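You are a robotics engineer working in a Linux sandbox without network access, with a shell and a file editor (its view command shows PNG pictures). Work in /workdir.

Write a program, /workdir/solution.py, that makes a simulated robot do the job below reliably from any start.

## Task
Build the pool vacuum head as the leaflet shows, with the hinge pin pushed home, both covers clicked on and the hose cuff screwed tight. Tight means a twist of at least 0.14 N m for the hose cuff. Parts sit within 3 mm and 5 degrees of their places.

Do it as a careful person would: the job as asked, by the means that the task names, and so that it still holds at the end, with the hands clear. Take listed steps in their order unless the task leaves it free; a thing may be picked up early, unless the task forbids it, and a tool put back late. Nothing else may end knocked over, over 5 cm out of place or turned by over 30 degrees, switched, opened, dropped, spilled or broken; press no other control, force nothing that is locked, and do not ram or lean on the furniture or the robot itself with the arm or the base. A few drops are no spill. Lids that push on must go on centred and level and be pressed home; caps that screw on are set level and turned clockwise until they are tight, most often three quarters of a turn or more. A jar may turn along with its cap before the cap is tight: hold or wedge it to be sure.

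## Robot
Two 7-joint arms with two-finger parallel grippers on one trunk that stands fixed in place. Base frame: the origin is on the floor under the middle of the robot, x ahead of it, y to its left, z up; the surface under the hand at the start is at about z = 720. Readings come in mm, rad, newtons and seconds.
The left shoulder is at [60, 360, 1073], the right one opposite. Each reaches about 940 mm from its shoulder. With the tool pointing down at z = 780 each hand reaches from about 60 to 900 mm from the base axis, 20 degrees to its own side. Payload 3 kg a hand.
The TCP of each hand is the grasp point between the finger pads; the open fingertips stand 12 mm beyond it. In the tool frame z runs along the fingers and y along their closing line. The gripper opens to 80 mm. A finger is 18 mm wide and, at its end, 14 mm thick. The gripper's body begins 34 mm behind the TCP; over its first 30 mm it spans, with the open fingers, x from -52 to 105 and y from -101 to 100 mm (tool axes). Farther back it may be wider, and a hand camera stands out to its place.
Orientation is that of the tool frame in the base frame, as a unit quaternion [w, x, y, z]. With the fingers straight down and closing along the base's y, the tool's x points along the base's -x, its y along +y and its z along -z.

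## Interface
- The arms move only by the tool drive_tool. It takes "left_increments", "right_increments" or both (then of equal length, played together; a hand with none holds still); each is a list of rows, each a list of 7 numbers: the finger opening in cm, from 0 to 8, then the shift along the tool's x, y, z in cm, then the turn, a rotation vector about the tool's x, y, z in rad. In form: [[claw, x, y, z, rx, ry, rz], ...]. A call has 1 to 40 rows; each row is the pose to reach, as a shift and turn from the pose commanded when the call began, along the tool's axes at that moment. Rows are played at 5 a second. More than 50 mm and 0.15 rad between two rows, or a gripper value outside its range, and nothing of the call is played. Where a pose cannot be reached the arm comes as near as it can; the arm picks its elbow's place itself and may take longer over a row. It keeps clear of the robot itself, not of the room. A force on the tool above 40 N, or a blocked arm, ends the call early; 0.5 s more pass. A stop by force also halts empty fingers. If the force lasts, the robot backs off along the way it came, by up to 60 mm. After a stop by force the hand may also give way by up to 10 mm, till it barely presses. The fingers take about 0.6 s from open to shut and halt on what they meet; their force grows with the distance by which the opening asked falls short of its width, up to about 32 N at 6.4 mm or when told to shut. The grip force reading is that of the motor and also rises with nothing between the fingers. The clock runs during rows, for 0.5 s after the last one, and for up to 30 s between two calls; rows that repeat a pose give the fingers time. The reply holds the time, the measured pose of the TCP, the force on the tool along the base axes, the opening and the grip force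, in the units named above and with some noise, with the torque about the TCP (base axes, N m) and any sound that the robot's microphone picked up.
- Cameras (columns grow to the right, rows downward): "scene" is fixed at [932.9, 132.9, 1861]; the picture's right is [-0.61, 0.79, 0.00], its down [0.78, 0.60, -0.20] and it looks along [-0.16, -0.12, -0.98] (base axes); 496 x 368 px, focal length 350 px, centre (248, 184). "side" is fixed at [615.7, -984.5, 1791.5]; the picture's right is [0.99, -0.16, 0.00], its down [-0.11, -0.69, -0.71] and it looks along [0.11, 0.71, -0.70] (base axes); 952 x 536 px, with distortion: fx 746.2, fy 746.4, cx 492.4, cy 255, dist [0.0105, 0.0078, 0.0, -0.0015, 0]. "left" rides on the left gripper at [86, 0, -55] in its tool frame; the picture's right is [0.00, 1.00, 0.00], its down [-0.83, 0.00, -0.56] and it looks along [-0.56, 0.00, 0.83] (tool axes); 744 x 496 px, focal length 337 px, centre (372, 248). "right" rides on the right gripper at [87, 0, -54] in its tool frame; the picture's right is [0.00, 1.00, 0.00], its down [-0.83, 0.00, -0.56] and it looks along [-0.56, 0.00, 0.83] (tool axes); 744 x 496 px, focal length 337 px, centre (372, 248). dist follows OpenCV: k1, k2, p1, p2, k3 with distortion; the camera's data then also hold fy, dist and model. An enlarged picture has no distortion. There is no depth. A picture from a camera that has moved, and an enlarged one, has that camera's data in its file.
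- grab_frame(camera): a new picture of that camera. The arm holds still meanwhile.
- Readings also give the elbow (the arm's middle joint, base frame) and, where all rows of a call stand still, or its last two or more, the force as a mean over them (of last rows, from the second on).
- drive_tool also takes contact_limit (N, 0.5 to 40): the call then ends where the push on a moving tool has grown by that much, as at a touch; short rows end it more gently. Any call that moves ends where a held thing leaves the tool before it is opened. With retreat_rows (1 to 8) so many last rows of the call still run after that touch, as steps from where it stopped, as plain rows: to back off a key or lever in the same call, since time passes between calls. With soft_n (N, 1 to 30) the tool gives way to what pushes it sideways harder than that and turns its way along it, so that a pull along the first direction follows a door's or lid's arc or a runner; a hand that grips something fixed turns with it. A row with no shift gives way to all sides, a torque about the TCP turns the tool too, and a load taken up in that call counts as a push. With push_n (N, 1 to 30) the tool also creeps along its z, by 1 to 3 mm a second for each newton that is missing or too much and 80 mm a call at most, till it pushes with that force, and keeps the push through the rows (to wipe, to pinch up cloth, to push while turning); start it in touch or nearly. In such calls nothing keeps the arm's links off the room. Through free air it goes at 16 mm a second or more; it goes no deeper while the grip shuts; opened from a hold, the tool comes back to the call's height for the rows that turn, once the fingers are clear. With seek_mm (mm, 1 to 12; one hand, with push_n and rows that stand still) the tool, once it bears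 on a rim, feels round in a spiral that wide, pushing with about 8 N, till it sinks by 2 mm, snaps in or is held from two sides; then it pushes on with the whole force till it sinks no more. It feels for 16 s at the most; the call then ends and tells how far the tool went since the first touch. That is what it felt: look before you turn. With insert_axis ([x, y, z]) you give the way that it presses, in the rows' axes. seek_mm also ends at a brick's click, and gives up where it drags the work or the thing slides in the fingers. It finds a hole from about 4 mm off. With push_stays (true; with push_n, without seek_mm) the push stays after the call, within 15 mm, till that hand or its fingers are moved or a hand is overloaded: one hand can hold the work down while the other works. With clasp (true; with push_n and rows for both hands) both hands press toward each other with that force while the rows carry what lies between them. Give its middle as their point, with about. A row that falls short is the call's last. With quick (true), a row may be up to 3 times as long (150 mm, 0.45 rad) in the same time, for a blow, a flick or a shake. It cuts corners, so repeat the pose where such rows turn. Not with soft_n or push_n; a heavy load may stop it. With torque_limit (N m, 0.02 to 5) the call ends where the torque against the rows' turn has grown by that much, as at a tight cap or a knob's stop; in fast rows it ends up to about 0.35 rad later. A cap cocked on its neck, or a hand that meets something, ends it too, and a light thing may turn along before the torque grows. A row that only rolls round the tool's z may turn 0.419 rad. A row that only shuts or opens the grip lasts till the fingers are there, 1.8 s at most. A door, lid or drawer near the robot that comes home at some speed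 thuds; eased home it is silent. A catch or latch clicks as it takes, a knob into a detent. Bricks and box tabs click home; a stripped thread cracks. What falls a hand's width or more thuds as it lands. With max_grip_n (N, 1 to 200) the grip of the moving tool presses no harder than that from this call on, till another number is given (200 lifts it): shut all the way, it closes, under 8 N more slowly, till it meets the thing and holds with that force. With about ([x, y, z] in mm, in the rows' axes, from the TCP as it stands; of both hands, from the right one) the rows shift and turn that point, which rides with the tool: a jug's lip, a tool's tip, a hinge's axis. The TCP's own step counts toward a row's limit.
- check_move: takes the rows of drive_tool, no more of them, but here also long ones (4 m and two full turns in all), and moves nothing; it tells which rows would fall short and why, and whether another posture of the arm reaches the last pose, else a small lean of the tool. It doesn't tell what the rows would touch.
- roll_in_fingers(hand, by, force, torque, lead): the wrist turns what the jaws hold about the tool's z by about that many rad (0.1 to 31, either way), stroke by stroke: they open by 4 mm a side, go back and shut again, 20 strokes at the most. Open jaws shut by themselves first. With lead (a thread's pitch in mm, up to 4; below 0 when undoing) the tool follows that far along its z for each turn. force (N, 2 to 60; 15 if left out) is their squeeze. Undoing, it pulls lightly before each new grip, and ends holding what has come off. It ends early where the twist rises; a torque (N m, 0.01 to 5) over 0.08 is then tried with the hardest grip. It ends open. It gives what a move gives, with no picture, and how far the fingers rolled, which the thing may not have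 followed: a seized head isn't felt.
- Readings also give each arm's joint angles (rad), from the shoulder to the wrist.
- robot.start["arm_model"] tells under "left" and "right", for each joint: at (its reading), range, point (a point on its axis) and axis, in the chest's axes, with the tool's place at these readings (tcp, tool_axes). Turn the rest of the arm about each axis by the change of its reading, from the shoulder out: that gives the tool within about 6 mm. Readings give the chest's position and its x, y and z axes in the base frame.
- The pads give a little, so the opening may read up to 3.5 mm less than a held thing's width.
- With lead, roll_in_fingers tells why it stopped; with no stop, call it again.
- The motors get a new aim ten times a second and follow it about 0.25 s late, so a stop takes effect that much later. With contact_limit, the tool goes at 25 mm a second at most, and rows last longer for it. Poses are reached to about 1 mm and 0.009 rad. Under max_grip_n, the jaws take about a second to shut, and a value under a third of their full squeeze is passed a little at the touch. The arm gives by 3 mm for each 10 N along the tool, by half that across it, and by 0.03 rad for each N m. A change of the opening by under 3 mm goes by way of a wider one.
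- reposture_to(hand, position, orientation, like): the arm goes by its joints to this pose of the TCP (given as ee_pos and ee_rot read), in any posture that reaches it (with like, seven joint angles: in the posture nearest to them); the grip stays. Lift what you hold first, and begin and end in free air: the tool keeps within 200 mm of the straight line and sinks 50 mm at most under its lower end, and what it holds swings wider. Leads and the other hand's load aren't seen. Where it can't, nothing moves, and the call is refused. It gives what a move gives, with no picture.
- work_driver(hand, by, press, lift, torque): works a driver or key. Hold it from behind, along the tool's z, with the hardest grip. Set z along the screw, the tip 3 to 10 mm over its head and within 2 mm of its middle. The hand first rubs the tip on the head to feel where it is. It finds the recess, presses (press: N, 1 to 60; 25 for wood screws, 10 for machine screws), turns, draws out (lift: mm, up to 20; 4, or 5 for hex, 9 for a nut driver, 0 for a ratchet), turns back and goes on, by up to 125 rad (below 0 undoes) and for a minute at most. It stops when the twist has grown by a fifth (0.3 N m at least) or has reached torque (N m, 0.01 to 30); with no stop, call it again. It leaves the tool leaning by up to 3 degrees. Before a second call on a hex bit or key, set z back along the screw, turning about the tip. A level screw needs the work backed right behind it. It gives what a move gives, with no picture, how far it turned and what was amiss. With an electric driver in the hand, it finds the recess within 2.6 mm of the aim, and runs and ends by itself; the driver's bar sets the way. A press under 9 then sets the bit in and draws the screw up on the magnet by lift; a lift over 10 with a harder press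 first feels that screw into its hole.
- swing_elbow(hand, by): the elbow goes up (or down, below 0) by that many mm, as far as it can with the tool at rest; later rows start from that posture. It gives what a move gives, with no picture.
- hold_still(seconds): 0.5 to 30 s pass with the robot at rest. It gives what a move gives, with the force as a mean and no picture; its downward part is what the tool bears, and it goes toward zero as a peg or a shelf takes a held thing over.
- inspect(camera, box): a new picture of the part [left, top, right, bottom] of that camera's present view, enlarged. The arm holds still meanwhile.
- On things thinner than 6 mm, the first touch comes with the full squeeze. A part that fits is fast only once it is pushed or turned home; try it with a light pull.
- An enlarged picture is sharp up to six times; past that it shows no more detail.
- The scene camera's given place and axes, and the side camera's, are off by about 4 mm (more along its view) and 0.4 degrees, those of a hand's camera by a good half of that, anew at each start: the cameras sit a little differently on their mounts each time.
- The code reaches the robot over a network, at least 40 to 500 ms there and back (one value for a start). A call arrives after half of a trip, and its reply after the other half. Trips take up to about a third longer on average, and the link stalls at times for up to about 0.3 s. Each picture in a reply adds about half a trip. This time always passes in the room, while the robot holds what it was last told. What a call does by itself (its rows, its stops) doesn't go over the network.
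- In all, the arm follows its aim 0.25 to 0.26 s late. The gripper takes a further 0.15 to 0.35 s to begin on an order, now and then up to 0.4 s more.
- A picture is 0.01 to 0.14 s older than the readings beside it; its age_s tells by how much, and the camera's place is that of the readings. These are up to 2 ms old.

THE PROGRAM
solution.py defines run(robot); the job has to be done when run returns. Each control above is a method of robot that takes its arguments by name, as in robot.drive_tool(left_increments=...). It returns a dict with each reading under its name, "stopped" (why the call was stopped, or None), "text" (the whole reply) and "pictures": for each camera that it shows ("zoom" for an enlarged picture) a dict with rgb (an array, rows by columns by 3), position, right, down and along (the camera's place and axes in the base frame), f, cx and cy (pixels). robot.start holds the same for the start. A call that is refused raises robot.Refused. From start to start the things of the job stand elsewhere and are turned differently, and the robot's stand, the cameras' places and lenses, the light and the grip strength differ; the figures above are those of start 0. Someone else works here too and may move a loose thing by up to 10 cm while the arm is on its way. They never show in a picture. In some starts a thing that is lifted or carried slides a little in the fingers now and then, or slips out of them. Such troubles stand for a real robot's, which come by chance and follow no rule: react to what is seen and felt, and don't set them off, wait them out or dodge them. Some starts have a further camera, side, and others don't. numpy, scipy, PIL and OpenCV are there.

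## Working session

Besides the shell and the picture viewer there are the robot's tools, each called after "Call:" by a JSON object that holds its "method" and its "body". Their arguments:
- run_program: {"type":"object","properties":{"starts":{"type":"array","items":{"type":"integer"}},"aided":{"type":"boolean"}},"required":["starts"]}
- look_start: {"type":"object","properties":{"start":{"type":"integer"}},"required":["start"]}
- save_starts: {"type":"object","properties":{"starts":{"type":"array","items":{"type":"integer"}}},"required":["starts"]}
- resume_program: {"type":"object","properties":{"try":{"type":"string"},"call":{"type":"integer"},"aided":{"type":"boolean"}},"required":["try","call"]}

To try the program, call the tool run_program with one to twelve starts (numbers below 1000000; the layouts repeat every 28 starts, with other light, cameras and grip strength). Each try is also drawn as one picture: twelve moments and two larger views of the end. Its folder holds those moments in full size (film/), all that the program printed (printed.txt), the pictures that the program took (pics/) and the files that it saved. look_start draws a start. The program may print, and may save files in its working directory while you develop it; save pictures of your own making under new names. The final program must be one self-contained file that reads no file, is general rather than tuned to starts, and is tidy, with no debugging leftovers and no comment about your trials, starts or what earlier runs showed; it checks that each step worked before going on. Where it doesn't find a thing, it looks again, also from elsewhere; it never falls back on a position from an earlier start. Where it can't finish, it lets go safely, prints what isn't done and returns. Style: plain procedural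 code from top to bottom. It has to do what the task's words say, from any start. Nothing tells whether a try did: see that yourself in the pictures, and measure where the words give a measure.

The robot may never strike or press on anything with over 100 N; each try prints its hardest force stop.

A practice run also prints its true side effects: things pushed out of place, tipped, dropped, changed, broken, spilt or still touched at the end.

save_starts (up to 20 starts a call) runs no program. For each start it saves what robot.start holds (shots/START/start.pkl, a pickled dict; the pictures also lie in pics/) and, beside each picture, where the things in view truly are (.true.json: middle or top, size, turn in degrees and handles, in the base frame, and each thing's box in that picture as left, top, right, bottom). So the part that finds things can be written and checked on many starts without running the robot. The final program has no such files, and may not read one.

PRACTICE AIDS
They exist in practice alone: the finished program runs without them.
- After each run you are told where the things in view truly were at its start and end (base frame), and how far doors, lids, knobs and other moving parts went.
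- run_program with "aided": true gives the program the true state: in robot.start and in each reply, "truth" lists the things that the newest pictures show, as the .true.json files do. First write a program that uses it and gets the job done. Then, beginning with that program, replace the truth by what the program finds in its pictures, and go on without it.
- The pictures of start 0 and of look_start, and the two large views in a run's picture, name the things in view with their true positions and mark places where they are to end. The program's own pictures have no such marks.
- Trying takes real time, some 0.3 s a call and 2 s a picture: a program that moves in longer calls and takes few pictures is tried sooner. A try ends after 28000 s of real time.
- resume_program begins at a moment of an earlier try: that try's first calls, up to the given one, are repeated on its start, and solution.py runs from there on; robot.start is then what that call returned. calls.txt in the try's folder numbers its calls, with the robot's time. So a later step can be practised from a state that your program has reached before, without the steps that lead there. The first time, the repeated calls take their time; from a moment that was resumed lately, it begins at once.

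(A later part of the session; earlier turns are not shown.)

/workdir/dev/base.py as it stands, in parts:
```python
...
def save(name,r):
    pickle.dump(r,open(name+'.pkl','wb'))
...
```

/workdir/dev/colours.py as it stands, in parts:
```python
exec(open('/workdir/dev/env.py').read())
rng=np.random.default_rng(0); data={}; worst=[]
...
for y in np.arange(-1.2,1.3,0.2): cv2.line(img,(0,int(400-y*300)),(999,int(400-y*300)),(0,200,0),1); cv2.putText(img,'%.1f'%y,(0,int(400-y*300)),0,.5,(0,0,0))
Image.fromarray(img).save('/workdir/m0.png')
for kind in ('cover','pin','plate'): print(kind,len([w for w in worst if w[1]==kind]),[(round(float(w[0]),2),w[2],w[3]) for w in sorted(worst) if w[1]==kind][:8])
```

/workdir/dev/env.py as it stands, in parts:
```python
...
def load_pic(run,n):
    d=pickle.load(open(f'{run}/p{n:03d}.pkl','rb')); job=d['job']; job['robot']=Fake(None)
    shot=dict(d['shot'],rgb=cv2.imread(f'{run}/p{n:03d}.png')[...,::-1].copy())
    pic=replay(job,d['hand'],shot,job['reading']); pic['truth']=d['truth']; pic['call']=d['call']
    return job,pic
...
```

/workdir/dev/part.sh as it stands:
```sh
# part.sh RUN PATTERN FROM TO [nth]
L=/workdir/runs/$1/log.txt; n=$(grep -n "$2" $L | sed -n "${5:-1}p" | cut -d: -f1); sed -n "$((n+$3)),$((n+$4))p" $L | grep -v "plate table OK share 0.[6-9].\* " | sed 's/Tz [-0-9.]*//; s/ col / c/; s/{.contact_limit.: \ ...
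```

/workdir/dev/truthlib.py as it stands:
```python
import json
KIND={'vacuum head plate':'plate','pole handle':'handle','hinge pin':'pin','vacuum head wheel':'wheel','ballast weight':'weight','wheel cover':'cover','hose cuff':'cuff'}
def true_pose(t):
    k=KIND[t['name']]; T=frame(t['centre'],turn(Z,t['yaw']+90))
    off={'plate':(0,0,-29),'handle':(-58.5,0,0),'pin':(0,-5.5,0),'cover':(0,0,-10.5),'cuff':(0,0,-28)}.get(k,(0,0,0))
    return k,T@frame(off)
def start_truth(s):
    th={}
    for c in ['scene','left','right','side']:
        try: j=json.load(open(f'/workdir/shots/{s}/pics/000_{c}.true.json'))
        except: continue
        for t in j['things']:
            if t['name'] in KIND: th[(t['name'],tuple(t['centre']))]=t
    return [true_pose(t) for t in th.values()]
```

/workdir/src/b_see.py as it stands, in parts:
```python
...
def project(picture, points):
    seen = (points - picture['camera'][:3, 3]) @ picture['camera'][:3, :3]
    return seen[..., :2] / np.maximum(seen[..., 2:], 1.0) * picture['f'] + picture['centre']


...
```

Call:
{"method": "run_program", "body": {"starts": [2012,2013,2014,2015,2016,2017,2018,2019,2020,2021,2022,2023]}}

```text
start 2012: the program ran to its end; ended at 789 s after 378 calls; force stops 0; side effects: none; picture: runs/032_start2012/film.png
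truly, at the start (base frame, mm): vacuum head plate middle [798.0, 46.0, 749.0], turned -83.0 degrees; pole handle middle [715.0, -174.0, 733.0], turned -99.0 degrees; hinge pin middle [594.0, -169.0, 730.0], turned -83.0 degrees; vacuum head wheel middle [841.0, -166.0, 748.0], turned -84.0 degrees; ballast weight middle [626.0, 435.0, 728.0], turned -62.0 degrees; vacuum head wheel middle [847.0, -226.0, 748.0], turned -84.0 degrees; ballast weight middle [630.0, 385.0, 728.0], turned -96.0 degrees; vacuum head wheel middle [852.0, -285.0, 748.0], turned -84.0 degrees; ballast weight middle [652.0, 322.0, 728.0], turned -94.0 degrees; vacuum head wheel middle [860.0, -345.0, 748.0], turned -84.0 degrees; ballast weight middle [633.0, 261.0, 728.0], turned -86.0 degrees; wheel cover middle [857.0, 403.0, 730.0], turned -92.0 degrees; wheel cover middle [827.0, 290.0, 730.0], turned -91.0 degrees; hose cuff middle [710.0, -297.0, 748.0], turned -116.0 degrees
truly, at the end (base frame, mm): vacuum head plate middle [655.0, -13.0, 749.0], turned -93.0 degrees; pole handle middle [714.0, -15.0, 766.0], turned -93.0 degrees; hinge pin middle [655.0, -27.0, 766.0], turned -93.0 degrees; vacuum head wheel middle [595.0, -110.0, 743.0], turned -93.0 degrees; ballast weight middle [651.0, -82.0, 742.0], turned -93.0 degrees; vacuum head wheel middle [705.0, -115.0, 743.0], turned -93.0 degrees; ballast weight middle [660.0, 57.0, 742.0], turned -93.0 degrees; vacuum head wheel middle [716.0, 85.0, 743.0], turned -93.0 degrees; ballast weight middle [648.0, -144.0, 742.0], turned -94.0 degrees; vacuum head wheel middle [607.0, 89.0, 743.0], turned -93.0 degrees; ballast weight middle [663.0, 119.0, 742.0], turned -93.0 degrees; wheel cover middle [661.0, 87.0, 763.0], turned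 -93.0 degrees; wheel cover middle [650.0, -113.0, 763.0], turned -93.0 degrees; hose cuff middle [604.0, -10.0, 778.0], turned 90.0 degrees; slotted lateral middle [761.0, -552.0, 734.0], turned -87.0 degrees; slotted lateral middle [751.0, -618.0, 734.0], turned -92.0 degrees
pictures 116 calls 378 real 917 failed fits 0 {'drops': 0, 'surveys': 1, 'inspects': 2, 'installs': 14, 'aside': 0, 'pushes': 15, 'giveup': 0, 'short': 1, 'repost': 1, 'tumbled': 0}

start 2013: the program ran to its end; ended at 1074 s after 429 calls; force stops 0; side effects: none; picture: runs/032_start2013/film.png
truly, at the start (base frame, mm): vacuum head plate middle [725.0, 50.0, 749.0], turned -88.0 degrees; pole handle middle [668.0, -189.0, 733.0], turned -96.0 degrees; hinge pin middle [617.0, -264.0, 730.0], turned -114.0 degrees; vacuum head wheel middle [808.0, -185.0, 748.0], turned -87.0 degrees; ballast weight middle [740.0, 499.0, 728.0], turned -114.0 degrees; vacuum head wheel middle [812.0, -245.0, 748.0], turned -87.0 degrees; ballast weight middle [647.0, 367.0, 728.0], turned -118.0 degrees; vacuum head wheel middle [813.0, -305.0, 748.0], turned -87.0 degrees; ballast weight middle [650.0, 307.0, 728.0], turned -81.0 degrees; vacuum head wheel middle [818.0, -365.0, 748.0], turned -87.0 degrees; ballast weight middle [644.0, 246.0, 728.0], turned -102.0 degrees; wheel cover middle [822.0, 405.0, 730.0], turned -90.0 degrees; wheel cover middle [807.0, 273.0, 730.0], turned -85.0 degrees; hose cuff middle [698.0, -330.0, 748.0], turned -96.0 degrees
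truly, at the end (base frame, mm): vacuum head plate middle [655.0, -11.0, 749.0], turned -94.0 degrees; pole handle middle [714.0, -14.0, 766.0], turned -93.0 degrees; hinge pin middle [654.0, -25.0, 766.0], turned -94.0 degrees; vacuum head wheel middle [808.0, -185.0, 748.0], turned -87.0 degrees; ballast weight middle [740.0, 499.0, 728.0], turned -114.0 degrees; vacuum head wheel middle [812.0, -245.0, 748.0], turned -87.0 degrees; ballast weight middle [647.0, 367.0, 728.0], turned -118.0 degrees; vacuum head wheel middle [813.0, -305.0, 748.0], turned -87.0 degrees; ballast weight middle [650.0, 307.0, 728.0], turned -81.0 degrees; vacuum head wheel middle [952.0, -20.0, 742.0], turned -78.0 degrees; ballast weight middle [644.0, 246.0, 728.0], turned -102.0 degrees; wheel cover middle [822.0, 405.0, 730.0], turned -90.0 degrees; wheel cover middle [807.0, 273.0, 730.0], turned -85.0 degrees; hose cuff middle [698.0, -330.0, 748.0], turned -96.0 degrees; slotted lateral middle [761.0, -552.0, 734.0], turned -87.0 degrees; slotted lateral middle [751.0, -618.0, 734.0], turned -92.0 degrees
Not done: cannot find the wheel. Left to do: fit a wheel, fit a wheel, fit a wheel, fit a wheel, fit a weight, fit a weight, fit a weight, fit a weight, fit a cover, fit a cover, fit a cuff, tighten the cuff.
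pictures 165 calls 429 real 1028 failed fits 26 {'drops': 1, 'surveys': 5, 'inspects': 4, 'installs': 4, 'aside': 0, 'pushes': 2, 'giveup': 1, 'short': 0, 'repost': 19, 'tumbled': 41}

start 2014: the program ran to its end; ended at 1099 s after 485 calls; force stops 0; side effects: none; picture: runs/032_start2014/film.png
truly, at the start (base frame, mm): vacuum head plate middle [794.0, 60.0, 749.0], turned -95.0 degrees; pole handle middle [686.0, -201.0, 733.0], turned -90.0 degrees; hinge pin middle [604.0, -269.0, 730.0], turned -87.0 degrees; vacuum head wheel middle [826.0, -175.0, 748.0], turned -97.0 degrees; ballast weight middle [610.0, 441.0, 728.0], turned -82.0 degrees; vacuum head wheel middle [819.0, -235.0, 748.0], turned -97.0 degrees; ballast weight middle [647.0, 394.0, 728.0], turned -82.0 degrees; vacuum head wheel middle [809.0, -294.0, 748.0], turned -97.0 degrees; ballast weight middle [643.0, 340.0, 728.0], turned -54.0 degrees; vacuum head wheel middle [804.0, -354.0, 748.0], turned -97.0 degrees; ballast weight middle [625.0, 168.0, 728.0], turned -80.0 degrees; wheel cover middle [812.0, 410.0, 730.0], turned -95.0 degrees; wheel cover middle [826.0, 289.0, 730.0], turned -86.0 degrees; hose cuff middle [711.0, -288.0, 748.0], turned -76.0 degrees; slotted lateral middle [751.0, -618.0, 734.0], turned -92.0 degrees
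truly, at the end (base frame, mm): vacuum head plate middle [657.0, -10.0, 749.0], turned -92.0 degrees; pole handle middle [716.0, -13.0, 766.0], turned -92.0 degrees; hinge pin middle [657.0, -25.0, 765.0], turned -93.0 degrees; vacuum head wheel middle [599.0, -107.0, 743.0], turned -92.0 degrees; ballast weight middle [662.0, 121.0, 742.0], turned 88.0 degrees; vacuum head wheel middle [606.0, 91.0, 743.0], turned -92.0 degrees; ballast weight middle [659.0, 59.0, 742.0], turned -93.0 degrees; vacuum head wheel middle [708.0, -113.0, 743.0], turned -91.0 degrees; ballast weight middle [655.0, -79.0, 742.0], turned -92.0 degrees; vacuum head wheel middle [715.0, 89.0, 743.0], turned -92.0 degrees; ballast weight middle [652.0, -141.0, 742.0], turned -92.0 degrees; wheel cover middle [654.0, -110.0, 763.0], turned -92.0 degrees; wheel cover middle [661.0, 90.0, 763.0], turned -92.0 degrees; hose cuff middle [605.0, -9.0, 778.0], turned 132.0 degrees; slotted lateral middle [761.0, -552.0, 734.0], turned -87.0 degrees; slotted lateral middle [751.0, -618.0, 734.0], turned -92.0 degrees
pictures 148 calls 485 real 1134 failed fits 6 {'drops': 2, 'surveys': 3, 'inspects': 4, 'installs': 19, 'aside': 3, 'pushes': 13, 'giveup': 2, 'short': 2, 'repost': 1, 'tumbled': 6}

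start 2015: the program ran to its end; ended at 712 s after 360 calls; force stops 0; side effects: none; picture: runs/032_start2015/film.png
truly, at the start (base frame, mm): vacuum head plate middle [754.0, 59.0, 749.0], turned -79.0 degrees; pole handle middle [674.0, -149.0, 733.0], turned -82.0 degrees; hinge pin middle [765.0, -336.0, 730.0], turned -89.0 degrees; vacuum head wheel middle [829.0, -192.0, 748.0], turned -79.0 degrees; ballast weight middle [676.0, 449.0, 728.0], turned -55.0 degrees; vacuum head wheel middle [841.0, -251.0, 748.0], turned -79.0 degrees; ballast weight middle [660.0, 385.0, 728.0], turned -74.0 degrees; vacuum head wheel middle [850.0, -310.0, 748.0], turned -79.0 degrees; ballast weight middle [642.0, 321.0, 728.0], turned -85.0 degrees; vacuum head wheel middle [865.0, -369.0, 748.0], turned -79.0 degrees; ballast weight middle [682.0, 262.0, 728.0], turned -112.0 degrees; wheel cover middle [884.0, 436.0, 730.0], turned -77.0 degrees; wheel cover middle [835.0, 299.0, 730.0], turned -82.0 degrees; hose cuff middle [705.0, -243.0, 748.0], turned -79.0 degrees; wheel rest middle [846.0, -281.0, 725.0], turned -79.0 degrees
truly, at the end (base frame, mm): vacuum head plate middle [660.0, -3.0, 749.0], turned -90.0 degrees; pole handle middle [719.0, -3.0, 766.0], turned -90.0 degrees; hinge pin middle [660.0, -18.0, 765.0], turned -91.0 degrees; vacuum head wheel middle [715.0, -104.0, 743.0], turned -91.0 degrees; ballast weight middle [660.0, -72.0, 742.0], turned -91.0 degrees; vacuum head wheel middle [716.0, 98.0, 743.0], turned -90.0 degrees; ballast weight middle [661.0, 129.0, 742.0], turned -90.0 degrees; vacuum head wheel middle [606.0, 97.0, 743.0], turned -91.0 degrees; ballast weight middle [661.0, 66.0, 742.0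], turned -91.0 degrees; vacuum head wheel middle [604.0, -102.0, 743.0], turned -91.0 degrees; ballast weight middle [659.0, -134.0, 742.0], turned -91.0 degrees; wheel cover middle [661.0, 97.0, 763.0], turned -90.0 degrees; wheel cover middle [659.0, -103.0, 763.0], turned -90.0 degrees; hose cuff middle [608.0, -2.0, 778.0], turned 116.0 degrees; slotted lateral middle [761.0, -552.0, 734.0], turned -87.0 degrees; slotted lateral middle [751.0, -618.0, 734.0], turned -92.0 degrees
pictures 110 calls 360 real 842 failed fits 0 {'drops': 0, 'surveys': 1, 'inspects': 2, 'installs': 14, 'aside': 0, 'pushes': 13, 'giveup': 0, 'short': 1, 'repost': 0, 'tumbled': 0}

start 2016: the program ran to its end; ended at 854 s after 377 calls; force stops 0; side effects: none; picture: runs/032_start2016/film.png
truly, at the start (base frame, mm): vacuum head plate middle [746.0, 52.0, 749.0], turned -75.0 degrees; pole handle middle [704.0, -162.0, 733.0], turned -80.0 degrees; hinge pin middle [592.0, -199.0, 730.0], turned -103.0 degrees; vacuum head wheel middle [831.0, -213.0, 748.0], turned -77.0 degrees; ballast weight middle [641.0, 452.0, 728.0], turned -118.0 degrees; vacuum head wheel middle [844.0, -271.0, 748.0], turned -77.0 degrees; ballast weight middle [674.0, 377.0, 728.0], turned -92.0 degrees; vacuum head wheel middle [855.0, -330.0, 748.0], turned -77.0 degrees; ballast weight middle [618.0, 330.0, 728.0], turned -69.0 degrees; vacuum head wheel middle [871.0, -388.0, 748.0], turned -77.0 degrees; ballast weight middle [641.0, 261.0, 728.0], turned -62.0 degrees; wheel cover middle [883.0, 405.0, 730.0], turned -93.0 degrees; wheel cover middle [815.0, 290.0, 730.0], turned -90.0 degrees; hose cuff middle [699.0, -285.0, 748.0], turned -81.0 degrees
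truly, at the end (base frame, mm): vacuum head plate middle [666.0, -10.0, 749.0], turned -93.0 degrees; pole handle middle [725.0, -13.0, 766.0], turned -92.0 degrees; hinge pin middle [666.0, -25.0, 766.0], turned -92.0 degrees; vacuum head wheel middle [717.0, -113.0, 743.0], turned -92.0 degrees; ballast weight middle [661.0, -141.0, 742.0], turned -92.0 degrees; vacuum head wheel middle [726.0, 88.0, 743.0], turned -92.0 degrees; ballast weight middle [669.0, 59.0, 742.0], turned -93.0 degrees; vacuum head wheel middle [616.0, 91.0, 743.0], turned -92.0 degrees; ballast weight middle [672.0, 121.0, 742.0], turned -93.0 degrees; vacuum head wheel middle [607.0, -108.0, 743.0], turned -93.0 degrees; ballast weight middle [664.0, -79.0, 742.0], turned -93.0 degrees; wheel cover middle [671.0, 90.0, 763.0], turned -92.0 degrees; wheel cover middle [662.0, -110.0, 763.0], turned -93.0 degrees; hose cuff middle [614.0, -8.0, 778.0], turned 125.0 degrees; slotted lateral middle [761.0, -552.0, 734.0], turned -87.0 degrees; slotted lateral middle [751.0, -618.0, 734.0], turned -92.0 degrees
pictures 117 calls 377 real 945 failed fits 0 {'drops': 0, 'surveys': 1, 'inspects': 2, 'installs': 14, 'aside': 0, 'pushes': 16, 'giveup': 0, 'short': 1, 'repost': 0, 'tumbled': 0}

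start 2017: the program ran to its end; ended at 1115 s after 437 calls; force stops 0; side effects: none; picture: runs/032_start2017/film.png
truly, at the start (base frame, mm): vacuum head plate middle [749.0, 59.0, 749.0], turned -77.0 degrees; pole handle middle [667.0, -205.0, 733.0], turned -83.0 degrees; hinge pin middle [626.0, -296.0, 730.0], turned -73.0 degrees; vacuum head wheel middle [894.0, -220.0, 748.0], turned -107.0 degrees; ballast weight middle [709.0, 498.0, 728.0], turned -94.0 degrees; vacuum head wheel middle [876.0, -277.0, 748.0], turned -107.0 degrees; ballast weight middle [618.0, 398.0, 728.0], turned -113.0 degrees; vacuum head wheel middle [856.0, -334.0, 748.0], turned -107.0 degrees; ballast weight middle [676.0, 321.0, 728.0], turned -58.0 degrees; vacuum head wheel middle [841.0, -392.0, 748.0], turned -107.0 degrees; ballast weight middle [679.0, 259.0, 728.0], turned -90.0 degrees; wheel cover middle [926.0, 435.0, 730.0], turned -116.0 degrees; wheel cover middle [834.0, 290.0, 730.0], turned -90.0 degrees; hose cuff middle [739.0, -290.0, 748.0], turned -93.0 degrees; wheel rest middle [866.0, -305.0, 725.0], turned -107.0 degrees; slotted lateral middle [761.0, -552.0, 734.0], turned -87.0 degrees
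truly, at the end (base frame, mm): vacuum head plate middle [661.0, -7.0, 749.0], turned -91.0 degrees; pole handle middle [720.0, -8.0, 766.0], turned -91.0 degrees; hinge pin middle [661.0, -21.0, 766.0], turned -90.0 degrees; vacuum head wheel middle [608.0, 93.0, 743.0], turned -91.0 degrees; ballast weight middle [709.0, 498.0, 728.0], turned -94.0 degrees; vacuum head wheel middle [715.0, -109.0, 743.0], turned -91.0 degrees; ballast weight middle [618.0, 398.0, 728.0], turned -113.0 degrees; vacuum head wheel middle [717.0, 92.0, 743.0], turned -91.0 degrees; ballast weight middle [676.0, 321.0, 728.0], turned -58.0 degrees; vacuum head wheel middle [935.0, -179.0, 738.0], turned -32.0 degrees; ballast weight middle [679.0, 259.0, 728.0], turned -90.0 degrees; wheel cover middle [926.0, 435.0, 730.0], turned -116.0 degrees; wheel cover middle [834.0, 290.0, 730.0], turned -90.0 degrees; hose cuff middle [739.0, -290.0, 748.0], turned -93.0 degrees; slotted lateral middle [761.0, -552.0, 734.0], turned -87.0 degrees; slotted lateral middle [751.0, -618.0, 734.0], turned -92.0 degrees
Not done: the wheel does not go into its seat. Left to do: fit a wheel, fit a weight, fit a weight, fit a weight, fit a weight, fit a cover, fit a cover, fit a cuff, tighten the cuff.
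pictures 162 calls 437 real 1117 failed fits 29 {'drops': 1, 'surveys': 15, 'inspects': 13, 'installs': 22, 'aside': 12, 'pushes': 7, 'giveup': 1, 'short': 0, 'repost': 7, 'tumbled': 9}

start 2018: the program ran to its end; ended at 878 s after 467 calls; force stops 0; side effects: none; picture: runs/032_start2018/film.png
truly, at the start (base frame, mm): vacuum head plate middle [793.0, 43.0, 749.0], turned -85.0 degrees; pole handle middle [672.0, -161.0, 733.0], turned -78.0 degrees; hinge pin middle [610.0, -302.0, 730.0], turned -105.0 degrees; vacuum head wheel middle [810.0, -215.0, 748.0], turned -77.0 degrees; ballast weight middle [617.0, 452.0, 728.0], turned -100.0 degrees; vacuum head wheel middle [823.0, -274.0, 748.0], turned -77.0 degrees; ballast weight middle [634.0, 361.0, 728.0], turned -102.0 degrees; vacuum head wheel middle [835.0, -333.0, 748.0], turned -77.0 degrees; ballast weight middle [630.0, 308.0, 728.0], turned -75.0 degrees; vacuum head wheel middle [850.0, -391.0, 748.0], turned -77.0 degrees; ballast weight middle [607.0, 234.0, 728.0], turned -70.0 degrees; wheel cover middle [806.0, 425.0, 730.0], turned -99.0 degrees; wheel cover middle [815.0, 284.0, 730.0], turned -95.0 degrees; hose cuff middle [698.0, -254.0, 748.0], turned -67.0 degrees; wheel rest middle [829.0, -303.0, 725.0], turned -77.0 degrees; slotted lateral middle [761.0, -552.0, 734.0], turned -87.0 degrees
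truly, at the end (base frame, mm): vacuum head plate middle [662.0, -11.0, 749.0], turned -95.0 degrees; pole handle middle [720.0, -15.0, 766.0], turned -94.0 degrees; hinge pin middle [661.0, -28.0, 765.0], turned -93.0 degrees; vacuum head wheel middle [725.0, 84.0, 743.0], turned -94.0 degrees; ballast weight middle [652.0, -143.0, 742.0], turned -95.0 degrees; vacuum head wheel middle [616.0, 92.0, 743.0], turned -95.0 degrees; ballast weight middle [672.0, 120.0, 742.0], turned -95.0 degrees; vacuum head wheel middle [709.0, -115.0, 743.0], turned -95.0 degrees; ballast weight middle [668.0, 57.0, 742.0], turned -95.0 degrees; vacuum head wheel middle [600.0, -106.0, 743.0], turned -95.0 degrees; ballast weight middle [657.0, -81.0, 742.0], turned -94.0 degrees; wheel cover middle [654.0, -111.0, 763.0], turned -95.0 degrees; wheel cover middle [670.0, 88.0, 763.0], turned -95.0 degrees; hose cuff middle [610.0, -7.0, 778.0], turned 123.0 degrees; slotted lateral middle [761.0, -552.0, 734.0], turned -87.0 degrees; slotted lateral middle [751.0, -618.0, 734.0], turned -92.0 degrees
pictures 149 calls 467 real 1094 failed fits 1 {'drops': 0, 'surveys': 2, 'inspects': 3, 'installs': 17, 'aside': 0, 'pushes': 20, 'giveup': 1, 'short': 1, 'repost': 0, 'tumbled': 1}

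start 2019: the program ran to its end; ended at 930 s after 431 calls; force stops 0; side effects: none; picture: runs/032_start2019/film.png
truly, at the start (base frame, mm): vacuum head plate middle [741.0, 26.0, 749.0], turned -89.0 degrees; pole handle middle [648.0, -188.0, 733.0], turned -66.0 degrees; hinge pin middle [604.0, -304.0, 730.0], turned -64.0 degrees; vacuum head wheel middle [847.0, -189.0, 748.0], turned -96.0 degrees; ballast weight middle [619.0, 473.0, 728.0], turned -109.0 degrees; vacuum head wheel middle [841.0, -248.0, 748.0], turned -96.0 degrees; ballast weight middle [646.0, 359.0, 728.0], turned -96.0 degrees; vacuum head wheel middle [833.0, -308.0, 748.0], turned -96.0 degrees; ballast weight middle [670.0, 306.0, 728.0], turned -82.0 degrees; vacuum head wheel middle [830.0, -368.0, 748.0], turned -96.0 degrees; ballast weight middle [682.0, 238.0, 728.0], turned -66.0 degrees; wheel cover middle [892.0, 448.0, 730.0], turned -72.0 degrees; wheel cover middle [823.0, 292.0, 730.0], turned -85.0 degrees; hose cuff middle [719.0, -334.0, 748.0], turned -66.0 degrees; wheel rest middle [837.0, -278.0, 725.0], turned -96.0 degrees; slotted lateral middle [761.0, -552.0, 734.0], turned -87.0 degrees
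truly, at the end (base frame, mm): vacuum head plate middle [665.0, -14.0, 749.0], turned -91.0 degrees; pole handle middle [723.0, -15.0, 766.0], turned -91.0 degrees; hinge pin middle [665.0, -28.0, 766.0], turned -91.0 degrees; vacuum head wheel middle [607.0, -112.0, 743.0], turned -91.0 degrees; ballast weight middle [662.0, -145.0, 742.0], turned -91.0 degrees; vacuum head wheel middle [612.0, 88.0, 743.0], turned -91.0 degrees; ballast weight middle [666.0, 55.0, 742.0], turned -91.0 degrees; vacuum head wheel middle [717.0, -114.0, 743.0], turned -91.0 degrees; ballast weight middle [667.0, 118.0, 742.0], turned -91.0 degrees; vacuum head wheel middle [723.0, 85.0, 743.0], turned -91.0 degrees; ballast weight middle [663.0, -82.0, 742.0], turned -91.0 degrees; wheel cover middle [667.0, 86.0, 763.0], turned -91.0 degrees; wheel cover middle [662.0, -114.0, 763.0], turned -92.0 degrees; hose cuff middle [613.0, -13.0, 778.0], turned 143.0 degrees; slotted lateral middle [761.0, -552.0, 734.0], turned -87.0 degrees; slotted lateral middle [751.0, -618.0, 734.0], turned -92.0 degrees
pictures 136 calls 431 real 1075 failed fits 22 {'drops': 0, 'surveys': 5, 'inspects': 3, 'installs': 15, 'aside': 0, 'pushes': 18, 'giveup': 1, 'short': 2, 'repost': 2, 'tumbled': 1}

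start 2020: the program ran to its end; ended at 803 s after 388 calls; force stops 0; side effects: none; picture: runs/032_start2020/film.png
truly, at the start (base frame, mm): vacuum head plate middle [738.0, 51.0, 749.0], turned -86.0 degrees; pole handle middle [680.0, -199.0, 733.0], turned -82.0 degrees; hinge pin middle [630.0, -290.0, 730.0], turned -58.0 degrees; vacuum head wheel middle [829.0, -201.0, 748.0], turned -82.0 degrees; ballast weight middle [650.0, 482.0, 728.0], turned -74.0 degrees; vacuum head wheel middle [838.0, -260.0, 748.0], turned -82.0 degrees; ballast weight middle [643.0, 396.0, 728.0], turned -115.0 degrees; vacuum head wheel middle [844.0, -320.0, 748.0], turned -82.0 degrees; ballast weight middle [648.0, 313.0, 728.0], turned -77.0 degrees; vacuum head wheel middle [855.0, -379.0, 748.0], turned -82.0 degrees; ballast weight middle [681.0, 243.0, 728.0], turned -102.0 degrees; wheel cover middle [871.0, 454.0, 730.0], turned -110.0 degrees; wheel cover middle [829.0, 290.0, 730.0], turned -90.0 degrees; hose cuff middle [707.0, -320.0, 748.0], turned -111.0 degrees; wheel rest middle [841.0, -290.0, 725.0], turned -82.0 degrees; slotted lateral middle [761.0, -552.0, 734.0], turned -87.0 degrees
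truly, at the end (base frame, mm): vacuum head plate middle [664.0, -10.0, 749.0], turned -92.0 degrees; pole handle middle [722.0, -11.0, 766.0], turned -91.0 degrees; hinge pin middle [664.0, -24.0, 766.0], turned -91.0 degrees; vacuum head wheel middle [612.0, 91.0, 743.0], turned -92.0 degrees; ballast weight middle [668.0, 122.0, 742.0], turned -92.0 degrees; vacuum head wheel middle [716.0, -111.0, 743.0], turned -92.0 degrees; ballast weight middle [660.0, -141.0, 742.0], turned -91.0 degrees; vacuum head wheel middle [722.0, 90.0, 743.0], turned -92.0 degrees; ballast weight middle [663.0, -79.0, 742.0], turned -92.0 degrees; vacuum head wheel middle [606.0, -109.0, 743.0], turned -91.0 degrees; ballast weight middle [666.0, 60.0, 742.0], turned -92.0 degrees; wheel cover middle [667.0, 90.0, 763.0], turned -92.0 degrees; wheel cover middle [661.0, -110.0, 763.0], turned -92.0 degrees; hose cuff middle [612.0, -8.0, 778.0], turned 97.0 degrees; slotted lateral middle [761.0, -552.0, 734.0], turned -87.0 degrees; slotted lateral middle [751.0, -618.0, 734.0], turned -92.0 degrees
pictures 122 calls 388 real 930 failed fits 7 {'drops': 0, 'surveys': 2, 'inspects': 2, 'installs': 14, 'aside': 0, 'pushes': 16, 'giveup': 0, 'short': 0, 'repost': 0, 'tumbled': 0}

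start 2021: the program ran to its end; ended at 777 s after 363 calls; force stops 0; side effects: none; picture: runs/032_start2021/film.png
truly, at the start (base frame, mm): vacuum head plate middle [747.0, 54.0, 749.0], turned -84.0 degrees; pole handle middle [705.0, -187.0, 733.0], turned -107.0 degrees; hinge pin middle [605.0, -180.0, 730.0], turned -94.0 degrees; vacuum head wheel middle [827.0, -167.0, 748.0], turned -88.0 degrees; ballast weight middle [616.0, 475.0, 728.0], turned -73.0 degrees; vacuum head wheel middle [830.0, -227.0, 748.0], turned -88.0 degrees; ballast weight middle [632.0, 420.0, 728.0], turned -89.0 degrees; vacuum head wheel middle [830.0, -287.0, 748.0], turned -88.0 degrees; ballast weight middle [651.0, 367.0, 728.0], turned -77.0 degrees; vacuum head wheel middle [834.0, -347.0, 748.0], turned -88.0 degrees; ballast weight middle [634.0, 299.0, 728.0], turned -101.0 degrees; wheel cover middle [822.0, 430.0, 730.0], turned -67.0 degrees; wheel cover middle [802.0, 285.0, 730.0], turned -85.0 degrees; hose cuff middle [727.0, -296.0, 748.0], turned -104.0 degrees; wheel rest middle [830.0, -257.0, 725.0], turned -88.0 degrees
truly, at the end (base frame, mm): vacuum head plate middle [659.0, -7.0, 749.0], turned -92.0 degrees; pole handle middle [717.0, -9.0, 766.0], turned -92.0 degrees; hinge pin middle [658.0, -22.0, 765.0], turned -91.0 degrees; vacuum head wheel middle [600.0, -105.0, 743.0], turned -92.0 degrees; ballast weight middle [663.0, 125.0, 742.0], turned -92.0 degrees; vacuum head wheel middle [608.0, 96.0, 743.0], turned -93.0 degrees; ballast weight middle [661.0, 62.0, 742.0], turned -93.0 degrees; vacuum head wheel middle [711.0, -109.0, 743.0], turned -92.0 degrees; ballast weight middle [656.0, -76.0, 742.0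], turned -92.0 degrees; vacuum head wheel middle [718.0, 92.0, 743.0], turned -92.0 degrees; ballast weight middle [654.0, -137.0, 742.0], turned -92.0 degrees; wheel cover middle [663.0, 93.0, 763.0], turned -92.0 degrees; wheel cover middle [655.0, -107.0, 763.0], turned -92.0 degrees; hose cuff middle [607.0, -5.0, 778.0], turned 103.0 degrees; slotted lateral middle [761.0, -552.0, 734.0], turned -87.0 degrees; slotted lateral middle [751.0, -618.0, 734.0], turned -92.0 degrees
pictures 110 calls 363 real 853 failed fits 0 {'drops': 0, 'surveys': 1, 'inspects': 2, 'installs': 14, 'aside': 0, 'pushes': 13, 'giveup': 0, 'short': 1, 'repost': 0, 'tumbled': 0}

start 2022: the program ran to its end; ended at 856 s after 409 calls; force stops 0; side effects: none; picture: runs/032_start2022/film.png
truly, at the start (base frame, mm): vacuum head plate middle [741.0, 59.0, 749.0], turned -81.0 degrees; pole handle middle [648.0, -169.0, 733.0], turned -67.0 degrees; hinge pin middle [602.0, -309.0, 730.0], turned -65.0 degrees; vacuum head wheel middle [930.0, -213.0, 748.0], turned -114.0 degrees; ballast weight middle [649.0, 430.0, 728.0], turned -75.0 degrees; vacuum head wheel middle [906.0, -268.0, 748.0], turned -114.0 degrees; ballast weight middle [629.0, 384.0, 728.0], turned -80.0 degrees; vacuum head wheel middle [880.0, -322.0, 748.0], turned -114.0 degrees; ballast weight middle [626.0, 326.0, 728.0], turned -94.0 degrees; vacuum head wheel middle [858.0, -378.0, 748.0], turned -114.0 degrees; ballast weight middle [611.0, 279.0, 728.0], turned -90.0 degrees; wheel cover middle [811.0, 455.0, 730.0], turned -103.0 degrees; wheel cover middle [807.0, 296.0, 730.0], turned -90.0 degrees; hose cuff middle [694.0, -256.0, 748.0], turned -106.0 degrees; wheel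 rest middle [893.0, -295.0, 725.0], turned -114.0 degrees
truly, at the end (base frame, mm): vacuum head plate middle [657.0, -4.0, 749.0], turned -94.0 degrees; pole handle middle [715.0, -7.0, 766.0], turned -94.0 degrees; hinge pin middle [656.0, -19.0, 765.0], turned -93.0 degrees; vacuum head wheel middle [595.0, -99.0, 743.0], turned -94.0 degrees; ballast weight middle [652.0, -72.0, 742.0], turned -93.0 degrees; vacuum head wheel middle [608.0, 99.0, 743.0], turned -94.0 degrees; ballast weight middle [664.0, 128.0, 742.0], turned -94.0 degrees; vacuum head wheel middle [705.0, -106.0, 743.0], turned -93.0 degrees; ballast weight middle [661.0, 66.0, 742.0], turned -94.0 degrees; vacuum head wheel middle [718.0, 92.0, 743.0], turned -94.0 degrees; ballast weight middle [649.0, -134.0, 742.0], turned -94.0 degrees; wheel cover middle [650.0, -103.0, 763.0], turned -94.0 degrees; wheel cover middle [663.0, 96.0, 763.0], turned -93.0 degrees; hose cuff middle [605.0, 0.0, 778.0], turned 86.0 degrees; slotted lateral middle [761.0, -552.0, 734.0], turned -87.0 degrees; slotted lateral middle [751.0, -618.0, 734.0], turned -92.0 degrees
pictures 125 calls 409 real 960 failed fits 7 {'drops': 0, 'surveys': 2, 'inspects': 2, 'installs': 15, 'aside': 1, 'pushes': 16, 'giveup': 0, 'short': 2, 'repost': 0, 'tumbled': 1}

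start 2023: the program ran to its end; ended at 743 s after 413 calls; force stops 0; side effects: none; picture: runs/032_start2023/film.png
truly, at the start (base frame, mm): vacuum head plate middle [789.0, 45.0, 749.0], turned -102.0 degrees; pole handle middle [671.0, -185.0, 733.0], turned -83.0 degrees; hinge pin middle [669.0, -314.0, 730.0], turned -82.0 degrees; vacuum head wheel middle [821.0, -225.0, 748.0], turned -87.0 degrees; ballast weight middle [616.0, 428.0, 728.0], turned -102.0 degrees; vacuum head wheel middle [824.0, -285.0, 748.0], turned -87.0 degrees; ballast weight middle [650.0, 383.0, 728.0], turned -80.0 degrees; vacuum head wheel middle [825.0, -345.0, 748.0], turned -87.0 degrees; ballast weight middle [613.0, 311.0, 728.0], turned -88.0 degrees; vacuum head wheel middle [830.0, -405.0, 748.0], turned -87.0 degrees; ballast weight middle [608.0, 219.0, 728.0], turned -92.0 degrees; wheel cover middle [802.0, 460.0, 730.0], turned -105.0 degrees; wheel cover middle [803.0, 305.0, 730.0], turned -108.0 degrees; hose cuff middle [746.0, -320.0, 748.0], turned -125.0 degrees
truly, at the end (base frame, mm): vacuum head plate middle [664.0, -10.0, 749.0], turned -91.0 degrees; pole handle middle [722.0, -11.0, 766.0], turned -91.0 degrees; hinge pin middle [663.0, -24.0, 766.0], turned -91.0 degrees; vacuum head wheel middle [607.0, -109.0, 743.0], turned -91.0 degrees; ballast weight middle [662.0, -141.0, 742.0], turned -91.0 degrees; vacuum head wheel middle [611.0, 90.0, 743.0], turned -91.0 degrees; ballast weight middle [667.0, 122.0, 742.0], turned -91.0 degrees; vacuum head wheel middle [717.0, -111.0, 743.0], turned -91.0 degrees; ballast weight middle [664.0, 59.0, 742.0], turned -92.0 degrees; vacuum head wheel middle [721.0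, 89.0, 743.0], turned -91.0 degrees; ballast weight middle [662.0, -79.0, 742.0], turned -91.0 degrees; wheel cover middle [662.0, -110.0, 763.0], turned -91.0 degrees; wheel cover middle [665.0, 90.0, 763.0], turned -91.0 degrees; hose cuff middle [612.0, -9.0, 778.0], turned 84.0 degrees; slotted lateral middle [761.0, -552.0, 734.0], turned -87.0 degrees; slotted lateral middle [751.0, -618.0, 734.0], turned -92.0 degrees
pictures 128 calls 413 real 919 failed fits 6 {'drops': 0, 'surveys': 2, 'inspects': 3, 'installs': 15, 'aside': 0, 'pushes': 15, 'giveup': 1, 'short': 0, 'repost': 0, 'tumbled': 1}
```

```bash
cd /workdir; for s in 2013 2017; do echo == $s; W=170 sh dev/part.sh 032_start$s "left the tool" -8 1 | grep -v "^[<>p]"; grep "find_tumbled\|^ *plan wheel" runs/032_start$s/log.txt | sed 's/^ *//' | cut -c1-130 | head -14; done; grep -n "^ *p\[" runs/032_start2013/log.txt | sed -n '/cuff table/p' | head -6 | cut -c1-100
```

```text
== 2013
c95 t229 r 4 [817.9, -364.3, 792.5] gap 33.8 F [0.5, 0.4, -0.1]    
c97 t231 r 3 [818.9, -366.1, 792.6] gap 33.8 F [1.1, -0.2, 0.5]    
c98 t233 r 3 [818.4, -364.6, 767.6] gap 33.8 F [0.1, -0.1, -0.4]  L5  
c99 t235 r 4 [818.3, -365.0, 767.7] gap 19.2 F [0.4, -1.1, 0.4]    
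c100 t237 r 5 [818.4, -366.2, 783.0] gap 19.2 F [0.5, 0.6, 0.3]    
c101 t241 r 19 [719.8, 50.8, 835.9] gap 0.2 F [-1.1, 2.3, 0.4]   STOP  the held thing left the tool; the comma 
plan wheel [ 818.  -364.   747.1] right cost 6.9 grip [  0.   0. -19.   0.   0.   0.]
> find_tumbled wheel [571.  -20.  736.2]
> find_tumbled wheel [703.   88.  728.2]
> find_tumbled wheel [919.  538.  744.2]
> find_tumbled wheel [ 709.  -110.   736.2]
> find_tumbled wheel [937.  274.  728.2]
< find_tumbled False [48, 49] 0.26/0.28*/0.14/0.15/0.11/0.16/0.13/0.19 [937.5 268.3 737.7  19.3 -46.1 -81.6]  13s
> find_tumbled wheel [947.6 -23.8 746.6]
> find_tumbled wheel [943.  268.  728.2]
< find_tumbled False [54] 0.19/0.46*/0.25/0.26/0.21/0.16 [932.3 261.6 744.7 -83.8  28.4  57.3]  9s
> find_tumbled wheel [703.   88.  728.2]
< find_tumbled False [55, 56, 57] 0.18/0.16/0.21* [710.9  86.1 735.7 150.2  -0.6  69.5]  12s
> find_tumbled wheel [947.8 -24.1 746.7]
> find_tumbled wheel [937.  274.  728.2]
== 2017
c147 t337 r 4 [838.8, -392.1, 789.2] gap 33.7 F [0.2, -0.3, -0.5]    
c149 t339 r 3 [838.8, -390.6, 793.5] gap 33.7 F [0.3, 0.0, -0.3]    
c150 t342 r 3 [838.9, -392.0, 768.8] gap 33.7 F [0.8, 0.0, 0.3]  L5  
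c151 t344 r 4 [838.9, -392.0, 768.9] gap 19.5 F [-1.3, -0.2, 0.1]    
c152 t346 r 5 [838.5, -390.8, 784.6] gap 19.5 F [0.0, -0.2, -0.3]    
c153 t350 r 20 [712.4, 91.8, 833.9] gap 0.0 F [0.7, -0.8, -0.7]   STOP  the held thing left the tool; the comma 
> find_tumbled handle [ 760.5 -220.9  733.6]
< find_tumbled True [20, 21, 22] 0.80/0.80*/0.57/0.55/0.54/0.60/0.35/0.80/0.40 [ 701.1 -223.3  734.6 -164.7   -4.1    0.6]  33s
plan wheel [ 840.6 -391.6  746.5] right cost 7.5 grip [  0.   0. -19.   0.   0.   0.]
> find_tumbled wheel [ 811.1 -103.9  745.8]
< find_tumbled False [57, 58, 59] 0.22/0.48/0.49*/0.45/0.24/0.28/0.29/0.31/0.29 [ 836.1 -103.5  733.7  -36.9  -67.    72.9]  21s
> find_tumbled wheel [817.  -92.  736.1]
< find_tumbled False [60, 61, 62] 0.65/0.66/0.66/0.23/0.66/0.65/0.66*/0.31 [ 852.2 -115.3  735.1  -52.9  -42.4   53.3]  31s
> find_tumbled wheel [703.   94.  736.1]
< find_tumbled False [63, 64, 65] 0.12/0.18/0.17/0.15/0.21*/0.13/0.19/0.15 [ 713.2   97.5  747.3   -5.4 -158.    22. ]  29s
> find_tumbled wheel [577.   -8.  752.1]
> find_tumbled wheel [775.  -32.  784.1]
< find_tumbled False [69, 70, 71] 0.51* [760.2  -5.6 751.3 -11.4 -39.2 174.7]  23s
> find_tumbled wheel [877.  538.  744.1]
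< find_tumbled False [72, 73] 0.11* [ 860.   511.8  799.1  -22.6   55.  -157.9]  14s
162:      p[35] cuff table FAIL share 0.00* col 0.00 moved [0. 0. 0. 0. 0. 0.]  
163:      p[36] cuff table OK share 0.87* col 1.00 moved [-0.2 -1.6  0.   0.  -0.  -0. ]  
245:  p[67] cuff table FAIL share 0.00* col 0.00 moved [0. 0. 0. 0. 0. 0.]  
246:  p[68] cuff table OK share 0.87* col 1.00 moved [ 0.1 -0.   0.   0.  -0.   0. ]  
329:  p[100] cuff table FAIL share 0.00* col 0.00 moved [0. 0. 0. 0. 0. 0.]  
330:  p[101] cuff table OK share 0.83* col 1.00 moved [-0. -0.  0.  0. -0. -0.]  
```

View /workdir/runs/032_start2013/film.png

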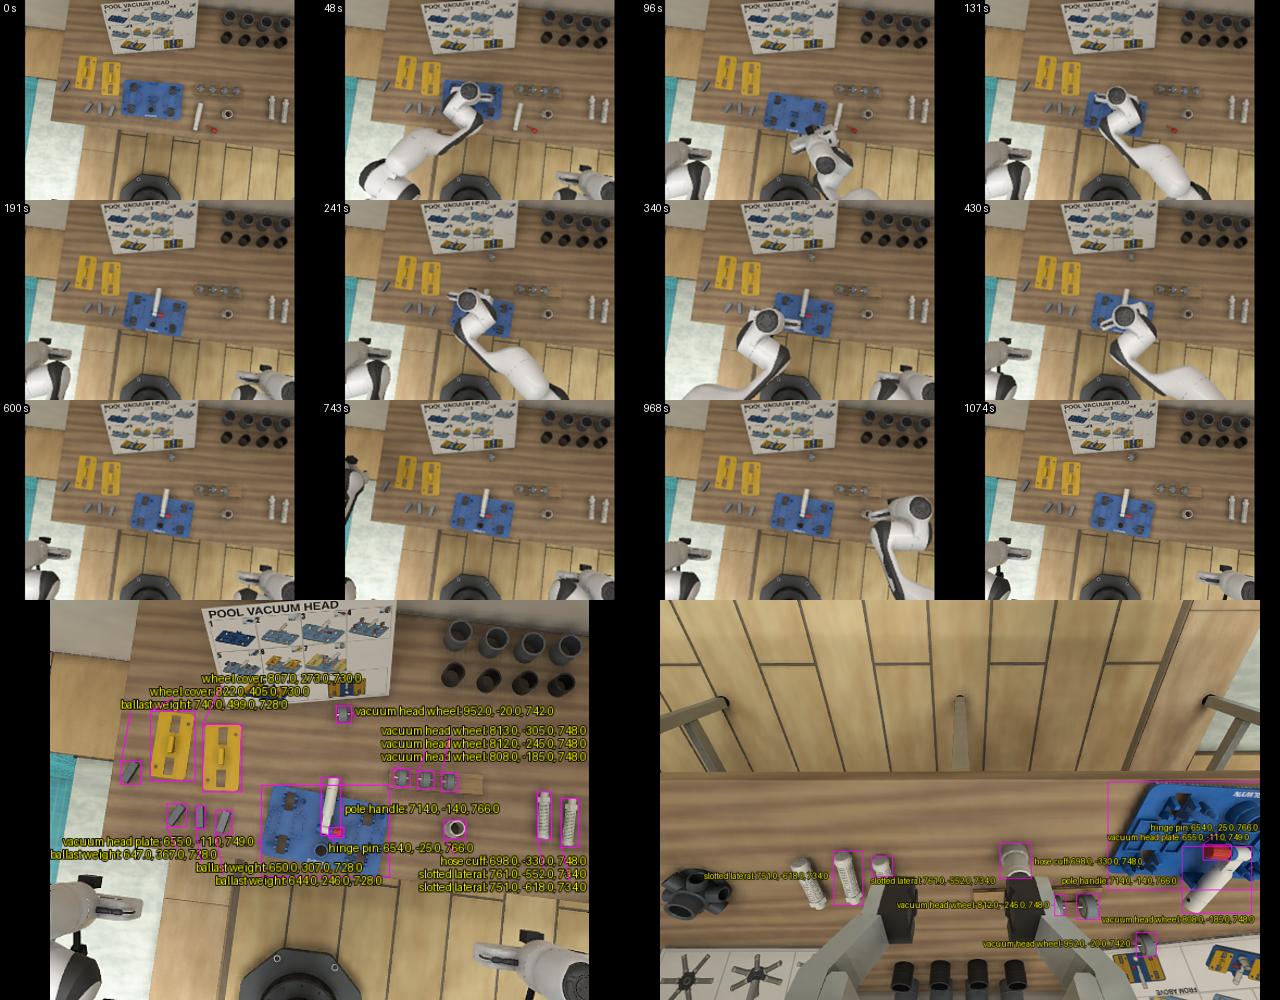

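```bash
cd /workdir; grep -n "find_tumbled\|^ *plan wheel\|wheel table\|< survey" runs/032_start2017/log.txt | sed 's/  */ /g' | sed -n '/811.1/,$p' | grep -v "FAIL share 0.00" | cut -c1-135 | head -30; cat > /tmp/d.py <<'EOF'
exec(open('/workdir/dev/env.py').read())
run='/workdir/runs/032_start2017'; ims=[]
for n in (56,57,58,59,60,61,62,65,71):
    job,pic=load_pic(run,n); c=project(pic,np.array([840,-120,738.])).astype(int)
    im=pic['rgb'].copy()
    for x in range(780,961,20):
        for y in range(-200,-59,20):
            u,v=project(pic,np.array([x,y,720.])); cv2.circle(im,(int(u),int(v)),1,(255,0,0) if (x,y)!=(840,-120) else (0,255,0),-1)
    x0=np.clip(c[0]-200,0,344); y0=np.clip(c[1]-140,0,216); im=im[y0:y0+280,x0:x0+400].copy()
    cv2.putText(im,'%d t=%.0f'%(n,job['reading']['time_s']),(5,20),0,.6,(255,255,0),2); ims.append(im)
Image.fromarray(np.vstack([np.hstack(ims[i:i+3]) for i in (0,3,6)])).save('/workdir/m0.png')
EOF
python /tmp/d.py
```

```text
290: > find_tumbled wheel [ 811.1 -103.9 745.8]
295: < find_tumbled False [57, 58, 59] 0.22/0.48/0.49*/0.45/0.24/0.28/0.29/0.31/0.29 [ 836.1 -103.5 733.7 -36.9 -67. 72.9] 21s
296: > find_tumbled wheel [817. -92. 736.1]
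301: < find_tumbled False [60, 61, 62] 0.65/0.66/0.66/0.23/0.66/0.65/0.66*/0.31 [ 852.2 -115.3 735.1 -52.9 -42.4 53.3] 31s
302: > find_tumbled wheel [703. 94. 736.1]
307: < find_tumbled False [63, 64, 65] 0.12/0.18/0.17/0.15/0.21*/0.13/0.19/0.15 [ 713.2 97.5 747.3 -5.4 -158. 22. ] 29s
308: > find_tumbled wheel [577. -8. 752.1]
313: > find_tumbled wheel [775. -32. 784.1]
319: < find_tumbled False [69, 70, 71] 0.51* [760.2 -5.6 751.3 -11.4 -39.2 174.7] 23s
320: > find_tumbled wheel [877. 538. 744.1]
324: < find_tumbled False [72, 73] 0.11* [ 860. 511.8 799.1 -22.6 55. -157.9] 14s
330: > find_tumbled wheel [ 601.2 -105.7 747.3]
334: < find_tumbled False [78, 79, 80] 0.18* [ 601.5 -109.6 748.6 11.2 -0.1 3.3] 15s
335: > find_tumbled wheel [ 919. -164. 736.1]
339: < find_tumbled True [81] 0.83/0.49/0.38/0.39/0.41/0.43/0.85*/0.33 [ 931.3 -177.8 739.4 -70.8 95.7 -48.6] 16s
348: < survey lacking [] plate[661 -7 754] cuff[ 739 -290 748] weight[620 398 728] cover[836 291 731] weight[710 498 728] weight[678 32
353: plan wheel [ 857.3 -333.5 746.5] right cost 8.6 grip [ 0. 0. -19. 0. 0. 0.]
355: p[85] wheel table OK share 0.86* col 1.00 moved [ 0.5 -0. 0.8 0.2 -0. -0.7] 
357: p[86] wheel table OK share 0.88* col 1.00 moved [-0.1 0.2 0.5 0.3 -0. 0. ] 
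389: plan wheel [ 875.9 -276.6 746.8] right cost 7.4 grip [ 0. 0. -19. 0. 0. 0.]
391: p[91] wheel table OK share 0.84* col 1.00 moved [-0.5 0.1 0.5 0.1 -0. -1. ] 
393: p[92] wheel table OK share 0.85* col 1.00 moved [0.1 0.1 0.7 0.1 0. 0.2] 
425: plan wheel [ 896.6 -220.5 747. ] right cost 9.7 grip [ 0. 0. -19. 0. 0. 0.]
427: p[97] wheel table OK share 0.89* col 1.00 moved [ 2.6 -0.2 0.4 0.2 -0. 0.1] 
429: p[98] wheel table OK share 0.91* col 1.00 moved [-0. -0. 1.1 0.2 0. -0.4] 
476: p[103] wheel table OK share 0.79* col 1.00 moved [ 0.1 -2.2 4.9 -0.7 -0. -1.2] 
489: < survey lacking [] plate[661 -7 754] cuff[ 739 -290 748] weight[620 398 728] cover[836 291 731] weight[710 498 728] weight[678 32
510: p[108] wheel table OK share 0.78* col 1.00 moved [-0.3 0. 0.1 -0.2 0. -0.4] 
523: < survey lacking [] plate[661 -7 754] cuff[ 739 -289 748] weight[620 398 728] cover[836 291 731] weight[710 499 728] weight[678 32
543: p[113] wheel table OK share 0.78* col 1.00 moved [-0.2 0.4 -0.7 -0.2 -0. -0.3] 
```

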